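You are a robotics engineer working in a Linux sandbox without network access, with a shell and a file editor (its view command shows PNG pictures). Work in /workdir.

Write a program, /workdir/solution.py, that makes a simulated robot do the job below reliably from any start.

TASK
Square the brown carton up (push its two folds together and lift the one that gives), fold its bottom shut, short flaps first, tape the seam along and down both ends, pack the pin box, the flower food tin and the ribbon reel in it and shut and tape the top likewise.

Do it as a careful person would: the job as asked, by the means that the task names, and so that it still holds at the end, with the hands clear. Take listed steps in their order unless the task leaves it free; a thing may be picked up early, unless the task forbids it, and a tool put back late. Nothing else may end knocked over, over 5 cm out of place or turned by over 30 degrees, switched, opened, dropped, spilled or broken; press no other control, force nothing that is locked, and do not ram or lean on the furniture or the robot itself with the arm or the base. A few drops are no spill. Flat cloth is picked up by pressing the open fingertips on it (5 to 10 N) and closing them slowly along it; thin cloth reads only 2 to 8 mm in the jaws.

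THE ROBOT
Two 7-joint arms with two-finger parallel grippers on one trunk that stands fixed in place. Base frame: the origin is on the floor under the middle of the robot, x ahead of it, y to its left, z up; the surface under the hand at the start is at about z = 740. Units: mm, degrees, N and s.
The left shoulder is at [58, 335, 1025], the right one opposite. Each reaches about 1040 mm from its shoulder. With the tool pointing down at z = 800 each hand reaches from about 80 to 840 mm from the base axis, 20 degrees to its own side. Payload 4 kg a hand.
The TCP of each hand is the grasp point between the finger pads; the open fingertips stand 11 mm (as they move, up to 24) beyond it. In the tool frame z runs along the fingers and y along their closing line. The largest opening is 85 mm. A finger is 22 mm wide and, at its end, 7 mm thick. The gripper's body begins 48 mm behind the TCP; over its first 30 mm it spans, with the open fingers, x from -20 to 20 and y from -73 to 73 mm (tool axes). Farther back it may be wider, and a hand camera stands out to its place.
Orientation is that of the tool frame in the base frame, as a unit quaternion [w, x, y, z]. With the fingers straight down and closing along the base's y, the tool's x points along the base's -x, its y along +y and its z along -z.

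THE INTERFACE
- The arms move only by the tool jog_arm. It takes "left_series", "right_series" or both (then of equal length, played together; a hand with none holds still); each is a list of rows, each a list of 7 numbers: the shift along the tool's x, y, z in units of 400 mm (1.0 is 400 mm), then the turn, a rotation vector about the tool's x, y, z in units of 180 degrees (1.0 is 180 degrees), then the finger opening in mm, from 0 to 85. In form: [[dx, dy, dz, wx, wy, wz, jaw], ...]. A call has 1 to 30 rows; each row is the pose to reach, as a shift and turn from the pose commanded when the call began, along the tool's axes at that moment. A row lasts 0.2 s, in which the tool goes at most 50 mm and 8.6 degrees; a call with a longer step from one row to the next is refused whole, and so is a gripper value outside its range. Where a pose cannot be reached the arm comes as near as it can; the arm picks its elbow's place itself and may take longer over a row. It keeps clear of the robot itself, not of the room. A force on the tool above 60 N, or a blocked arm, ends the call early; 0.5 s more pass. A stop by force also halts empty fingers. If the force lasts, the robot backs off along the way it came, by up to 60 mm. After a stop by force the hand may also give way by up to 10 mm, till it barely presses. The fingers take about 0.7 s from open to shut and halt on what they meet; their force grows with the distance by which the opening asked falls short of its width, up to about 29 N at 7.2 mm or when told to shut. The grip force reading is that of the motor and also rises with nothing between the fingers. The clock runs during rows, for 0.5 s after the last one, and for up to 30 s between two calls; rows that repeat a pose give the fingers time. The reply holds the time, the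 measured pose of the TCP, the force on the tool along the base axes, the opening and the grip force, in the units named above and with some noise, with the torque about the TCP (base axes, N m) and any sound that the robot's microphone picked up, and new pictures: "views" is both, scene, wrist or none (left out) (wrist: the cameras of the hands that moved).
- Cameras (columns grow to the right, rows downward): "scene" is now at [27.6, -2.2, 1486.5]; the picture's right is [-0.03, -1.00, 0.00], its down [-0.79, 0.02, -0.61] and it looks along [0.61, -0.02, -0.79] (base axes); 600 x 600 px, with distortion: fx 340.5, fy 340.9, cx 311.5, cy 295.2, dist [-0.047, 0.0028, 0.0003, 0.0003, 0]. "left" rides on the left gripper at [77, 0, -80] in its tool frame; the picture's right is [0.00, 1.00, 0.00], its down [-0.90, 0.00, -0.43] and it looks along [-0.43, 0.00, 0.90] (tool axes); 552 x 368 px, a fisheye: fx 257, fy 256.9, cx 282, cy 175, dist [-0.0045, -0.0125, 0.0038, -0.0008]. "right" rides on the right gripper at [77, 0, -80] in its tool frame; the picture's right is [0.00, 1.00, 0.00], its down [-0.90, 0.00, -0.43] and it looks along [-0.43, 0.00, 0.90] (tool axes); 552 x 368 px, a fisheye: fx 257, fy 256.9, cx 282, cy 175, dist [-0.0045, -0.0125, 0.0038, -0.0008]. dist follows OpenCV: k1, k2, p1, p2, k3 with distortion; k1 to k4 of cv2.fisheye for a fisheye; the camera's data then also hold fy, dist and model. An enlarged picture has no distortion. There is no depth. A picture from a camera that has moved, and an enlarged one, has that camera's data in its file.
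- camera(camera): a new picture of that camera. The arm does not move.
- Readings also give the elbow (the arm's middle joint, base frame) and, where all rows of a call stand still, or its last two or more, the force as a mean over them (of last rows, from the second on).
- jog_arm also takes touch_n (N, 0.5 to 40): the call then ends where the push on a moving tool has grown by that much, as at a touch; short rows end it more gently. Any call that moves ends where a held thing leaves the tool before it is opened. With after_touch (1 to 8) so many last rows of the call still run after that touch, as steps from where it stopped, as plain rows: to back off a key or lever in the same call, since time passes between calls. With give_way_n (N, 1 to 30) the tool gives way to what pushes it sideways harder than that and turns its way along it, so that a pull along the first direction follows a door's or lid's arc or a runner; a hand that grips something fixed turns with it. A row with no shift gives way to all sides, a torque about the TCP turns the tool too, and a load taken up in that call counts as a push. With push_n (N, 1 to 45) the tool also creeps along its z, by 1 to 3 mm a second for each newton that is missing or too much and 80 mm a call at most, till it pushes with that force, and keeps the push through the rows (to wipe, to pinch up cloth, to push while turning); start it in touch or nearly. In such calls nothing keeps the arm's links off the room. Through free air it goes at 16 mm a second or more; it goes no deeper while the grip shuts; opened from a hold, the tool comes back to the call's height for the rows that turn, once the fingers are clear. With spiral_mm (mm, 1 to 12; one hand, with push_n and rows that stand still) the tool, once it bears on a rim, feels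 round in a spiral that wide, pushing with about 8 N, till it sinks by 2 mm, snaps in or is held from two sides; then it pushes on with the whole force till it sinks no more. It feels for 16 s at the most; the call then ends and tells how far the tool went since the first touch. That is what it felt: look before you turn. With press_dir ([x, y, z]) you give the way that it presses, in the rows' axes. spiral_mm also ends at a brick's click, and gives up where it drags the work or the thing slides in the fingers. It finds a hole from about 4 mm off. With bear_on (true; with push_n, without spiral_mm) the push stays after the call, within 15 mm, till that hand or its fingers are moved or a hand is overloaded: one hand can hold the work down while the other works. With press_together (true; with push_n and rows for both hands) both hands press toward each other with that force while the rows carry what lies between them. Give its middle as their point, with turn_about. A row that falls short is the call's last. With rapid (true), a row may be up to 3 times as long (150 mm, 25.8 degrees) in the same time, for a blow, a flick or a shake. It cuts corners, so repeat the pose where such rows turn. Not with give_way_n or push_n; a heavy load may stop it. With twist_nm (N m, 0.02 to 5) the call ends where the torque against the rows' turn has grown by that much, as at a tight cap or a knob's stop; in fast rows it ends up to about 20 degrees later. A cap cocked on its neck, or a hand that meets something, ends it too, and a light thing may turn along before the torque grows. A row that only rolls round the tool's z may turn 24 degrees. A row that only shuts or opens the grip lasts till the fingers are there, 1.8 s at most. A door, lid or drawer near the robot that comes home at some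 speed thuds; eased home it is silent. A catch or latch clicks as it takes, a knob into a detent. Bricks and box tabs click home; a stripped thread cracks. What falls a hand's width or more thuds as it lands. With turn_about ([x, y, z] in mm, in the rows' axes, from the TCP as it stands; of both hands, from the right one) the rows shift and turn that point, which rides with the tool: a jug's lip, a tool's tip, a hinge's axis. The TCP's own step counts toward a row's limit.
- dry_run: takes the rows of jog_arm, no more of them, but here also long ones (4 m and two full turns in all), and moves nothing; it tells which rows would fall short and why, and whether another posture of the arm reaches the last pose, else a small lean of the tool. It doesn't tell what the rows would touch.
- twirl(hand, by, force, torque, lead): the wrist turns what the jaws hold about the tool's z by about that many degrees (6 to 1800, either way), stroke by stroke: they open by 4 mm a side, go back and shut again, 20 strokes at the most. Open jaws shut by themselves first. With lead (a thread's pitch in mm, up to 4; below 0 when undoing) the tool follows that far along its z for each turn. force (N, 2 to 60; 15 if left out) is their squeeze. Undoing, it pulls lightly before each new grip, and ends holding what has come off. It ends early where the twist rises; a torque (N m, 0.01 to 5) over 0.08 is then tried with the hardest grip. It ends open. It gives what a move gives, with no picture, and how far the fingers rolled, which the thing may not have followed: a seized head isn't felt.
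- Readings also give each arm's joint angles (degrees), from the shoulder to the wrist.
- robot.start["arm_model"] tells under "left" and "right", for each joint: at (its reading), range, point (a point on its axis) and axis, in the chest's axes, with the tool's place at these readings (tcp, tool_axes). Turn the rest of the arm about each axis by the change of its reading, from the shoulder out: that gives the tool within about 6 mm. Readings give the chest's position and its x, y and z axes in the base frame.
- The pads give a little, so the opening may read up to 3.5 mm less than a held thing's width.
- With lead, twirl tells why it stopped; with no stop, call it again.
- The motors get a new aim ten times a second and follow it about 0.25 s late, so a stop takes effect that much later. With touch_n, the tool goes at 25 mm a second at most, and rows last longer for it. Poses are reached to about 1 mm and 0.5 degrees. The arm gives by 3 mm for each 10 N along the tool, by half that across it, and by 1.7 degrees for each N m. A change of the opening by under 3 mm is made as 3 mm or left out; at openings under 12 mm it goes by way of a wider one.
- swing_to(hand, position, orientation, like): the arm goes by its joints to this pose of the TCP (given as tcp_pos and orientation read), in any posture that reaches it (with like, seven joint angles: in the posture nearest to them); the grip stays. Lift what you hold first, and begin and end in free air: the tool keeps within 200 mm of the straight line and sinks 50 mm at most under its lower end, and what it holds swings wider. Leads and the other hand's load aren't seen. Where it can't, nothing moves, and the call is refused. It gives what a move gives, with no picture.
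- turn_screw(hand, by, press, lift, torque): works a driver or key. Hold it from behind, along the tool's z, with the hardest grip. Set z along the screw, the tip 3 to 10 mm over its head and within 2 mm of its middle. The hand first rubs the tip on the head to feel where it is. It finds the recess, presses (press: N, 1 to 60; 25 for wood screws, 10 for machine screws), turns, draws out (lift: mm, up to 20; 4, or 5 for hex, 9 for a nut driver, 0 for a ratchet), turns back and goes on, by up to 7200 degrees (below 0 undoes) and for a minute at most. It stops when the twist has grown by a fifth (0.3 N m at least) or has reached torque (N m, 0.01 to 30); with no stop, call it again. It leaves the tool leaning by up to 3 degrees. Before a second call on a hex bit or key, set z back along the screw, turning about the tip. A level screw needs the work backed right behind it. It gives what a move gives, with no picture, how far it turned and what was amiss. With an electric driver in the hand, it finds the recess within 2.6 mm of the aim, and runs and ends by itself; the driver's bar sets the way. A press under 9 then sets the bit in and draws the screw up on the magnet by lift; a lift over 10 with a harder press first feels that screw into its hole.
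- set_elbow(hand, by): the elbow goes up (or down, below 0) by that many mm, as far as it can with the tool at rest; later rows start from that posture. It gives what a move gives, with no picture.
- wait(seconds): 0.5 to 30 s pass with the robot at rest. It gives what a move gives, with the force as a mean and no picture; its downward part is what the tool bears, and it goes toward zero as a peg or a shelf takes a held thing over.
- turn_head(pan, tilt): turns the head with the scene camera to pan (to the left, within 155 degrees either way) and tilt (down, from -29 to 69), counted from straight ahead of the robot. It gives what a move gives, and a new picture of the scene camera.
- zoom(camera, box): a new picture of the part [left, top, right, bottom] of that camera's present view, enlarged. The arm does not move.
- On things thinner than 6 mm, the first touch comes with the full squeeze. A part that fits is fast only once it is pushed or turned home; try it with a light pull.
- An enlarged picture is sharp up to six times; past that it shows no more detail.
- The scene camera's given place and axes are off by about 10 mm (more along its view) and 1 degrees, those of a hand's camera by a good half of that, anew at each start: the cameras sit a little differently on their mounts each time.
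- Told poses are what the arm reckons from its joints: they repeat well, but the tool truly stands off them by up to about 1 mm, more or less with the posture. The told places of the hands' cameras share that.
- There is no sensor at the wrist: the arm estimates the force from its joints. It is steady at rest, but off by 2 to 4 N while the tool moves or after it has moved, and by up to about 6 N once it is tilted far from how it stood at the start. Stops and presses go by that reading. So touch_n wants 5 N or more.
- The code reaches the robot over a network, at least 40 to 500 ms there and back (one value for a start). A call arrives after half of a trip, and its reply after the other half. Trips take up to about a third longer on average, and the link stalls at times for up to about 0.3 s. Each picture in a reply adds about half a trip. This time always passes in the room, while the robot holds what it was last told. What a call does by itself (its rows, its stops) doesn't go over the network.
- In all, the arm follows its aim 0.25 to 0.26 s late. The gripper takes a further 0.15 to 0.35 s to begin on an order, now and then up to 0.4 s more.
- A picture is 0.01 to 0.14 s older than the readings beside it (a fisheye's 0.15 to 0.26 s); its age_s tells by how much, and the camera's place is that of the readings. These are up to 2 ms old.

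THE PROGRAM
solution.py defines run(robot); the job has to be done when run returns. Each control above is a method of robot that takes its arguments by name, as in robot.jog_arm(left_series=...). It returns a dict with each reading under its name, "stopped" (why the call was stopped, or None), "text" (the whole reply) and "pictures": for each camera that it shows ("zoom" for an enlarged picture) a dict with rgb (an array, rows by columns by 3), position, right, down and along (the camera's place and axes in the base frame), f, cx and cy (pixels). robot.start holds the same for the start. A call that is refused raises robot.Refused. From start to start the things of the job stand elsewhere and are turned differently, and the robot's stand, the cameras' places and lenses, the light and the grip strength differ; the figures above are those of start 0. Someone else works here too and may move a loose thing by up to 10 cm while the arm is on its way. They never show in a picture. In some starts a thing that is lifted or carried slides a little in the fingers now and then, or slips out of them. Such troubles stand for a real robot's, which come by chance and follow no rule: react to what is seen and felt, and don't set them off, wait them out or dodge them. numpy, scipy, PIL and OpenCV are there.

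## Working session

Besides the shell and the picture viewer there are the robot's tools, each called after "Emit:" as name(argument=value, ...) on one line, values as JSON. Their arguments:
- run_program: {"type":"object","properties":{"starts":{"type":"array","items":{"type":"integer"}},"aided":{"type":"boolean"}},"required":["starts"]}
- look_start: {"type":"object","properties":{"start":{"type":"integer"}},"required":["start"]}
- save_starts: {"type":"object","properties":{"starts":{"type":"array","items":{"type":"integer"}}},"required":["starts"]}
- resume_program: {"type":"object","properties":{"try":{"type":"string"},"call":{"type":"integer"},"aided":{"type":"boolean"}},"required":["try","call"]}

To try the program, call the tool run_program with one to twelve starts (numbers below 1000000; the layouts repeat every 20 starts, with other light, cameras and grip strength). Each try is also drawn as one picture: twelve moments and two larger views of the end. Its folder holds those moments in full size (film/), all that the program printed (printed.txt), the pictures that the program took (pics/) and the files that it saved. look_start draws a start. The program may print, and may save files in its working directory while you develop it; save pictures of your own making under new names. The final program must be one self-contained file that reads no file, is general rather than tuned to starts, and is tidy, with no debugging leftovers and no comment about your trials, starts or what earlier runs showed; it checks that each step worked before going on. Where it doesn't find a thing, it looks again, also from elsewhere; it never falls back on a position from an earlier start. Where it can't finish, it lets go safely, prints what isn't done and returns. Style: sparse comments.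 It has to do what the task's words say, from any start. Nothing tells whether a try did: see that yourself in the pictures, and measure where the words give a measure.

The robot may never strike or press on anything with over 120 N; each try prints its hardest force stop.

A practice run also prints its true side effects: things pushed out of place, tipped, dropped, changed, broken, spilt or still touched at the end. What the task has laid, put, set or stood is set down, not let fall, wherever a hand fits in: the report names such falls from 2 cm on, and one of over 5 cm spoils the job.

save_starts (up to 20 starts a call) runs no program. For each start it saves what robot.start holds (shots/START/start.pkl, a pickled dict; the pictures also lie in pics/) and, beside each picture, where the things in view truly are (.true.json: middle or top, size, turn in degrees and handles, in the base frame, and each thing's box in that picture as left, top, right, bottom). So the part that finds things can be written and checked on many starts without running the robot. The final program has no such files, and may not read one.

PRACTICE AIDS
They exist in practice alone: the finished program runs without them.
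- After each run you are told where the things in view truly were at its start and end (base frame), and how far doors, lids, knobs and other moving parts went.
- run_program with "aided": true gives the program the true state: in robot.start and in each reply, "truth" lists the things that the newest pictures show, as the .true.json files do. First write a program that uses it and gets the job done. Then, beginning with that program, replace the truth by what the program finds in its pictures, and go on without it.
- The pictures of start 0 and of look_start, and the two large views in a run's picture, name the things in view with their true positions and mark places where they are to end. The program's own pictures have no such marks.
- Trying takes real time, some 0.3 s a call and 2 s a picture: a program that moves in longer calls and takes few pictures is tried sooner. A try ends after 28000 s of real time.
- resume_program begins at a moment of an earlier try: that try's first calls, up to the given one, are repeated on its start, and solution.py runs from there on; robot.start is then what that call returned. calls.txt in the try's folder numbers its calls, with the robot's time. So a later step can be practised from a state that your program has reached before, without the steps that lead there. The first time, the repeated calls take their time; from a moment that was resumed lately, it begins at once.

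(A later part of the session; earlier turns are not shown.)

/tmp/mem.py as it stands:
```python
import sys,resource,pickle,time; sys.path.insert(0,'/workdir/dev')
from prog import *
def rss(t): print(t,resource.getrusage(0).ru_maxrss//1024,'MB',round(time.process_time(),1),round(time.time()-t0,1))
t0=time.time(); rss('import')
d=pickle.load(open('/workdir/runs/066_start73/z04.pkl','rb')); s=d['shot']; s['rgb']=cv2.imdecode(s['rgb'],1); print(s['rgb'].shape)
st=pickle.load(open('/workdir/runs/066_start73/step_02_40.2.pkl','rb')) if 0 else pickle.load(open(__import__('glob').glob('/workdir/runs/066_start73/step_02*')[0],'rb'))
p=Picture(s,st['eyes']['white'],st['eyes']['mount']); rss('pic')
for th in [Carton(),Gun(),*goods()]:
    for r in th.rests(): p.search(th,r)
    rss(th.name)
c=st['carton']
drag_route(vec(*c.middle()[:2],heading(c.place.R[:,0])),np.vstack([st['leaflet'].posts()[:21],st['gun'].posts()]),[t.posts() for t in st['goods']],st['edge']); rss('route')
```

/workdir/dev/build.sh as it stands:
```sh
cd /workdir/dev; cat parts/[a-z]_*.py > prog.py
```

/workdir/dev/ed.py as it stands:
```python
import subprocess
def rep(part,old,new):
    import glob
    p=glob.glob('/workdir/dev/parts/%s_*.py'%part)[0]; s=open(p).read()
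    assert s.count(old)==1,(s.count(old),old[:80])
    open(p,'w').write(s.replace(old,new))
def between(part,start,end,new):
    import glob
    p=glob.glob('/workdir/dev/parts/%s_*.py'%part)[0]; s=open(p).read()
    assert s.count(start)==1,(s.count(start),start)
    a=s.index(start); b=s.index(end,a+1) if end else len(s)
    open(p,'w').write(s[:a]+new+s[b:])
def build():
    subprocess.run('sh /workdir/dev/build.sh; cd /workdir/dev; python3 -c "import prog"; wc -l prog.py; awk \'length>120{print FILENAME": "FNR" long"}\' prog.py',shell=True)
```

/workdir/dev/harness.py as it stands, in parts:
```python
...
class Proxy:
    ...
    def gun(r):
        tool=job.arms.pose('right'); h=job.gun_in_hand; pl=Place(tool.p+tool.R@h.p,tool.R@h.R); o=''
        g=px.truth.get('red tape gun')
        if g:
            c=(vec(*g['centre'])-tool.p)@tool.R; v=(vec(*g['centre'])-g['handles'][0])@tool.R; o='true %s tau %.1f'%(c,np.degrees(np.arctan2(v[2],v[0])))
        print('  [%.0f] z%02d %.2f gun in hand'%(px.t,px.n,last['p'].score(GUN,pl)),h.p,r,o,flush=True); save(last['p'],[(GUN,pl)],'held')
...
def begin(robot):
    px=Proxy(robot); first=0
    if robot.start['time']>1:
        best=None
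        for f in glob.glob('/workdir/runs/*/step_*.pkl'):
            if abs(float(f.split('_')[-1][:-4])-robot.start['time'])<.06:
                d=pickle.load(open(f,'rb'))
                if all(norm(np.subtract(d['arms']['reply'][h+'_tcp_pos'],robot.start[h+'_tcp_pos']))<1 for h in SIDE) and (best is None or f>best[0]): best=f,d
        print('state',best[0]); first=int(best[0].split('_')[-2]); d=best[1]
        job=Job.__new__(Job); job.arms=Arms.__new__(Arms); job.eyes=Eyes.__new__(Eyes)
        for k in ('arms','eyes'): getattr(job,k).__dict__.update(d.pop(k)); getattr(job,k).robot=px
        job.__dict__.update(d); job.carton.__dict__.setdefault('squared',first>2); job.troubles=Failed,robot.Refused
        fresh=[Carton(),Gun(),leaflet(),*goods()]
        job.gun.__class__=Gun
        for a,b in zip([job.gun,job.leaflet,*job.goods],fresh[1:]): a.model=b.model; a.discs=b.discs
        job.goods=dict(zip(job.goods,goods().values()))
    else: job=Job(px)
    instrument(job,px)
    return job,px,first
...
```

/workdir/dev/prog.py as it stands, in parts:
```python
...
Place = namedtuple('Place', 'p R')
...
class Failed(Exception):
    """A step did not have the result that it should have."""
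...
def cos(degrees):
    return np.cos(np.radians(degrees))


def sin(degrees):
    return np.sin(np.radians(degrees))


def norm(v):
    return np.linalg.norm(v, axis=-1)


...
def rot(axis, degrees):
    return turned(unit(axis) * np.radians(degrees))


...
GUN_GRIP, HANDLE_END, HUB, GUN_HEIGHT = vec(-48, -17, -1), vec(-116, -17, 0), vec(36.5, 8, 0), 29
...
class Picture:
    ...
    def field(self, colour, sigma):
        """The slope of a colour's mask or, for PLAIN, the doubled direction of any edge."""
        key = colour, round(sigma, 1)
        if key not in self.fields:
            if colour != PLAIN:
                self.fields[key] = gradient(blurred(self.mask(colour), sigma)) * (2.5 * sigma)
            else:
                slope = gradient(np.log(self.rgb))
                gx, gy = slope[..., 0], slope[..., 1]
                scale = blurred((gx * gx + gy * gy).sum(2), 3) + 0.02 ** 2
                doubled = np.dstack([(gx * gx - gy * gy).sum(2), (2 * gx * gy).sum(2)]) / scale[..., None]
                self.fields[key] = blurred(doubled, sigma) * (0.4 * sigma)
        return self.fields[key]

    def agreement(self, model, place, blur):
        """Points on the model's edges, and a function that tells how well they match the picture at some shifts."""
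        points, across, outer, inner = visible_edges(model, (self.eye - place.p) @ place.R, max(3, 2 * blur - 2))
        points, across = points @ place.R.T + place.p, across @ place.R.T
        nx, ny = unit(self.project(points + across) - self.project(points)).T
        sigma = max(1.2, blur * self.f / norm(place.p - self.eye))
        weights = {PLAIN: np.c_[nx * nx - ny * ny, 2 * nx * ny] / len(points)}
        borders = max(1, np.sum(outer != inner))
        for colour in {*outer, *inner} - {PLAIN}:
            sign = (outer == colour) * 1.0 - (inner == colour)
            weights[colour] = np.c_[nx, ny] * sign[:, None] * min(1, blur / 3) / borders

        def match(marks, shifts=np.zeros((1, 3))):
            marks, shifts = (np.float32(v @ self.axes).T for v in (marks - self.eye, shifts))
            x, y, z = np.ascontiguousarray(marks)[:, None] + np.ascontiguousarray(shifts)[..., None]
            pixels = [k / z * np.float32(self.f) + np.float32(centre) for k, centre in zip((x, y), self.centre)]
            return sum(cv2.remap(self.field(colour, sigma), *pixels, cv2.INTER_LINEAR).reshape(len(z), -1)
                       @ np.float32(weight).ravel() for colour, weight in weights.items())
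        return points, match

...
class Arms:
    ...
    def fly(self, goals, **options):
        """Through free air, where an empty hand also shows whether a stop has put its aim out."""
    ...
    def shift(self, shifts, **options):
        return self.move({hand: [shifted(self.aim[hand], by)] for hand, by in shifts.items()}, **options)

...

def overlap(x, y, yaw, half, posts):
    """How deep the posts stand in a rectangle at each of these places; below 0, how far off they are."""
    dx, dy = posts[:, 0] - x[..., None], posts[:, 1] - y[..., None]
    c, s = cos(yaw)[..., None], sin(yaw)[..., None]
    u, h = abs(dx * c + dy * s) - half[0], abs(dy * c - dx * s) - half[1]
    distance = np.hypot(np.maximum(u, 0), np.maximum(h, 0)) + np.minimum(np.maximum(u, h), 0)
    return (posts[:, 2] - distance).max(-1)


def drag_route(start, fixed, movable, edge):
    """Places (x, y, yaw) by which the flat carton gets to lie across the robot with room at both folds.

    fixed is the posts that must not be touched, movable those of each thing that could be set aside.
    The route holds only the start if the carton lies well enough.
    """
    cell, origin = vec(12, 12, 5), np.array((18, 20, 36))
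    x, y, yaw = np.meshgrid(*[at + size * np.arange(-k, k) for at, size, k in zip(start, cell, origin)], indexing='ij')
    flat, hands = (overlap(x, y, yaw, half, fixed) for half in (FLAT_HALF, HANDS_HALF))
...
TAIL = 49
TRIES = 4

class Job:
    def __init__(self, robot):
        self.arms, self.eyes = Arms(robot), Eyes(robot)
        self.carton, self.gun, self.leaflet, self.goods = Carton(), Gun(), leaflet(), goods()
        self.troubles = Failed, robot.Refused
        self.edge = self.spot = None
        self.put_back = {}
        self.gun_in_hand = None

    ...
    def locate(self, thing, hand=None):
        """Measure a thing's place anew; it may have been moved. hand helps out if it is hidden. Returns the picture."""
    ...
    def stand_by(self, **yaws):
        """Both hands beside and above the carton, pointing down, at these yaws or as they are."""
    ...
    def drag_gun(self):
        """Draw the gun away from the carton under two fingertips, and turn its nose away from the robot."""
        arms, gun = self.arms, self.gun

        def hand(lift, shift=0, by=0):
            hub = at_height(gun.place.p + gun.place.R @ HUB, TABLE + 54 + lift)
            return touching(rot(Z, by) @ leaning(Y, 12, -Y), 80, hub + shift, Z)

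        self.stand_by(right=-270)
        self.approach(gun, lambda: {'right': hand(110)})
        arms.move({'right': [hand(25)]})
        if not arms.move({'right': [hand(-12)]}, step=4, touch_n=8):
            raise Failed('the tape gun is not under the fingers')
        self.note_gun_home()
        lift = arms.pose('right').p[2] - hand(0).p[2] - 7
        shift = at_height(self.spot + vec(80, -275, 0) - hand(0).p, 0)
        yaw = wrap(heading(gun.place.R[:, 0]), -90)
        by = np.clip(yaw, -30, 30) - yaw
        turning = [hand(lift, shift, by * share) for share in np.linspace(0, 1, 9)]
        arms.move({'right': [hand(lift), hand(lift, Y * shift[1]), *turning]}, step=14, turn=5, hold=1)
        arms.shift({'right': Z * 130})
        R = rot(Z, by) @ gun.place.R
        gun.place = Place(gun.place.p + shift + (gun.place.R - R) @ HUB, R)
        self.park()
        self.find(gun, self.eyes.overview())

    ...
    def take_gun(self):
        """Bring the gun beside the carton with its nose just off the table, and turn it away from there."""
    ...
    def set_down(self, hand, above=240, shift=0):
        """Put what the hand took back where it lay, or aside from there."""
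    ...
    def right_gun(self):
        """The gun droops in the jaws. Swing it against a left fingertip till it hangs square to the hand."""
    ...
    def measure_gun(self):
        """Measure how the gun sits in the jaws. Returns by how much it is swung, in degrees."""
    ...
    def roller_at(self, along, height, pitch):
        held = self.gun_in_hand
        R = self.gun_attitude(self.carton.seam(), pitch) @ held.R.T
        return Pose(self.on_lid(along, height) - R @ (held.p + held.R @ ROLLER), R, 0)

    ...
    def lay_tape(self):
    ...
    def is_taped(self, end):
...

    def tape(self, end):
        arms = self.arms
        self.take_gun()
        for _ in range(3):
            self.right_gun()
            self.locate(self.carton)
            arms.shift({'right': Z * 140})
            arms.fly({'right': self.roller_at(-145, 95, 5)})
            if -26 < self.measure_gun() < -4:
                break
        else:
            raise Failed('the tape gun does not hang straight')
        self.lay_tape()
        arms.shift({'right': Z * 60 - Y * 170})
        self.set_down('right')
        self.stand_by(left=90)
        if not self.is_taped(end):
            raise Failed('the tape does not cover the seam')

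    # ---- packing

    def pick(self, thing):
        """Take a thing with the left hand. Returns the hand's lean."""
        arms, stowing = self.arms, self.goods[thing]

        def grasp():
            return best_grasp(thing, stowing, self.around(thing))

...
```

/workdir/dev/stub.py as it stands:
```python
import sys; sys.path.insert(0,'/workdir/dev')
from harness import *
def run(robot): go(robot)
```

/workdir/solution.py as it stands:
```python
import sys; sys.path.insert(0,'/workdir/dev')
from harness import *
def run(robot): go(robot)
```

```bash
cd /workdir/dev; python3 - <<'EOF'
from ed import *
rep('c','key = colour, round(sigma, 1)','key = colour, sigma')
rep('c','sigma = max(1.2, blur * self.f / norm(place.p - self.eye))','sigma = 1.2 * 1.15 ** max(0, round(np.log(blur * self.f / norm(place.p - self.eye) / 1.2) / np.log(1.15)))')
between('e','def overlap(','def drag_route','''def overlap(x, y, yaw, half, posts):
    """How deep the posts stand in a rectangle at each of these places; below 0, how far off they are."""
    c, s, deepest = cos(yaw), sin(yaw), -np.inf
    for post in posts:
        dx, dy = post[0] - x, post[1] - y
        u, h = abs(dx * c + dy * s) - half[0], abs(dy * c - dx * s) - half[1]
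        distance = np.hypot(np.maximum(u, 0), np.maximum(h, 0)) + np.minimum(np.maximum(u, h), 0)
        deepest = np.maximum(deepest, post[2] - distance)
    return deepest


''')
between('f','    def tape(self, end):','    # ---- packing','''    def ready_gun(self):
        for _ in range(3):
            self.right_gun()
            self.locate(self.carton)
            self.arms.shift({'right': Z * 140})
            self.arms.fly({'right': self.roller_at(-145, 95, 5)})
            if -26 < self.measure_gun() < -4:
                return
        raise Failed('the tape gun does not hang straight')

    def tape(self, end):
        if end not in self.taped:
            self.take_gun()
            self.ready_gun()
            self.lay_tape()
            self.taped.add(end)
            self.arms.shift({'right': Z * 60 - Y * 170})
        elif 'right' in self.put_back:
            self.take_gun()
        if 'right' in self.put_back:
            self.set_down('right')
        self.stand_by(left=90)
        if not self.is_taped(end):
            self.taped.remove(end)
            raise Failed('the tape does not cover the seam')

''')
rep('f','''        self.put_back = {}
''','''        self.put_back, self.taped = {}, set()
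''')
build()
EOF
python3 /tmp/mem.py; cd /workdir; for s in 066_start66 066_start73 062_start45; do grep -B3 -A7 "is not in the fingers',)" runs/$s/log.txt | grep -E "reel|pin box" | cut -c1-120; done
```

```text
1670 prog.py
import 91 MB 0.6 0.0
(600, 600, 3)
pic 104 MB 0.6 0.0
carton 183 MB 3.3 2.2
tape gun 215 MB 12.5 11.3
pin box 254 MB 12.8 11.6
ribbon reel 254 MB 12.8 11.6
flower food tin 254 MB 12.9 11.7
route 254 MB 13.4 12.2
   held pin box [ 1.1 -0.  14.8] tilt 0 yaw 175.0 w 49.3
== 9 pack the ribbon reel  t=602.5 real=1982
  [611] z35 1.68 ribbon reel [575.8 235.  755. ] yaw 0.0 ERR [-0.2 -0.   0. ] 0.0 
   !! [619.1] ('the ribbon reel is not in the fingers',) @ attempt:1634 > pack:1557 > pick:1521
Trying to pack the ribbon reel: the ribbon reel is not in the fingers
  [642] z41 1.63 ribbon reel [547.  141.4 755. ] yaw 0.0 ERR [-1.  -0.6  0. ] 0.0 
  [660] z43 1.56 ribbon reel [547.4 141.7 755. ] yaw 0.0 ERR [-0.6 -0.3  0. ] 0.0 
== 8 pack the pin box  t=693.2 real=2048
  [702] z38 1.46 pin box [368.3 156.5 754. ] yaw 86.7 ERR [0.3 0.5 0. ] -0.3 
   !! [711.5] ('the pin box is not in the fingers',) @ attempt:1634 > pack:1557 > pick:1521
Trying to pack the pin box: the pin box is not in the fingers
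  [737] z44 1.66 pin box [355.7  91.7 754. ] yaw 83.6 ERR [-0.3 -0.3  0. ] -0.4 
  [737] z45 1.64 ribbon reel [455.9 149.1 755. ] yaw 0.0 ERR [-0.1  0.1  0. ] 0.0 
== 9 pack the ribbon reel  t=462.1 real=825
  [470] z35 1.39 ribbon reel [461.8 130.3 755. ] yaw 0.0 ERR [1.8 2.3 0. ] 0.0 
   !! [476.3] ('the ribbon reel is not in the fingers',) @ attempt:1596 > pack:1519 > pick:1483
Trying to pack the ribbon reel: the ribbon reel is not in the fingers
  [495] z41 1.81 ribbon reel [429.6  59.8 755. ] yaw 0.0 ERR [-0.4  0.8  0. ] 0.0 
  [513] z46 1.58 ribbon reel [439.9  67.7 755. ] yaw 0.0 ERR [9.9 8.7 0. ] 0.0 
```

```bash
cd /workdir/dev; python3 - <<'EOF'
from ed import *
rep('f','''        R = rot(Z, by) @ gun.place.R
        gun.place = Place(gun.place.p + shift + (gun.place.R - R) @ HUB, R)
''','')
rep('f','TRIES = 4','TRIES = 6')
build()
EOF
cd /workdir; python3 -m pyflakes dev/prog.py 2>&1 | head; sed -i 's/job.__dict__.update(d); job.carton.__dict__/job.taped=set(); job.__dict__.update(d); job.carton.__dict__/; s/d.pop(.arms.); job.__dict__.update(d);/d.pop("arms"); job.taped=set(); job.__dict__.update(d);/' dev/harness.py; grep -c "job.taped=set()" dev/harness.py; cp dev/stub.py solution.py; cp dev/prog.py dev/prog_067.py; rm -rf runs/066_start6[0238] runs/066_start7[08]
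```

```text
1668 prog.py
python3.13: No module named pyflakes
2
```

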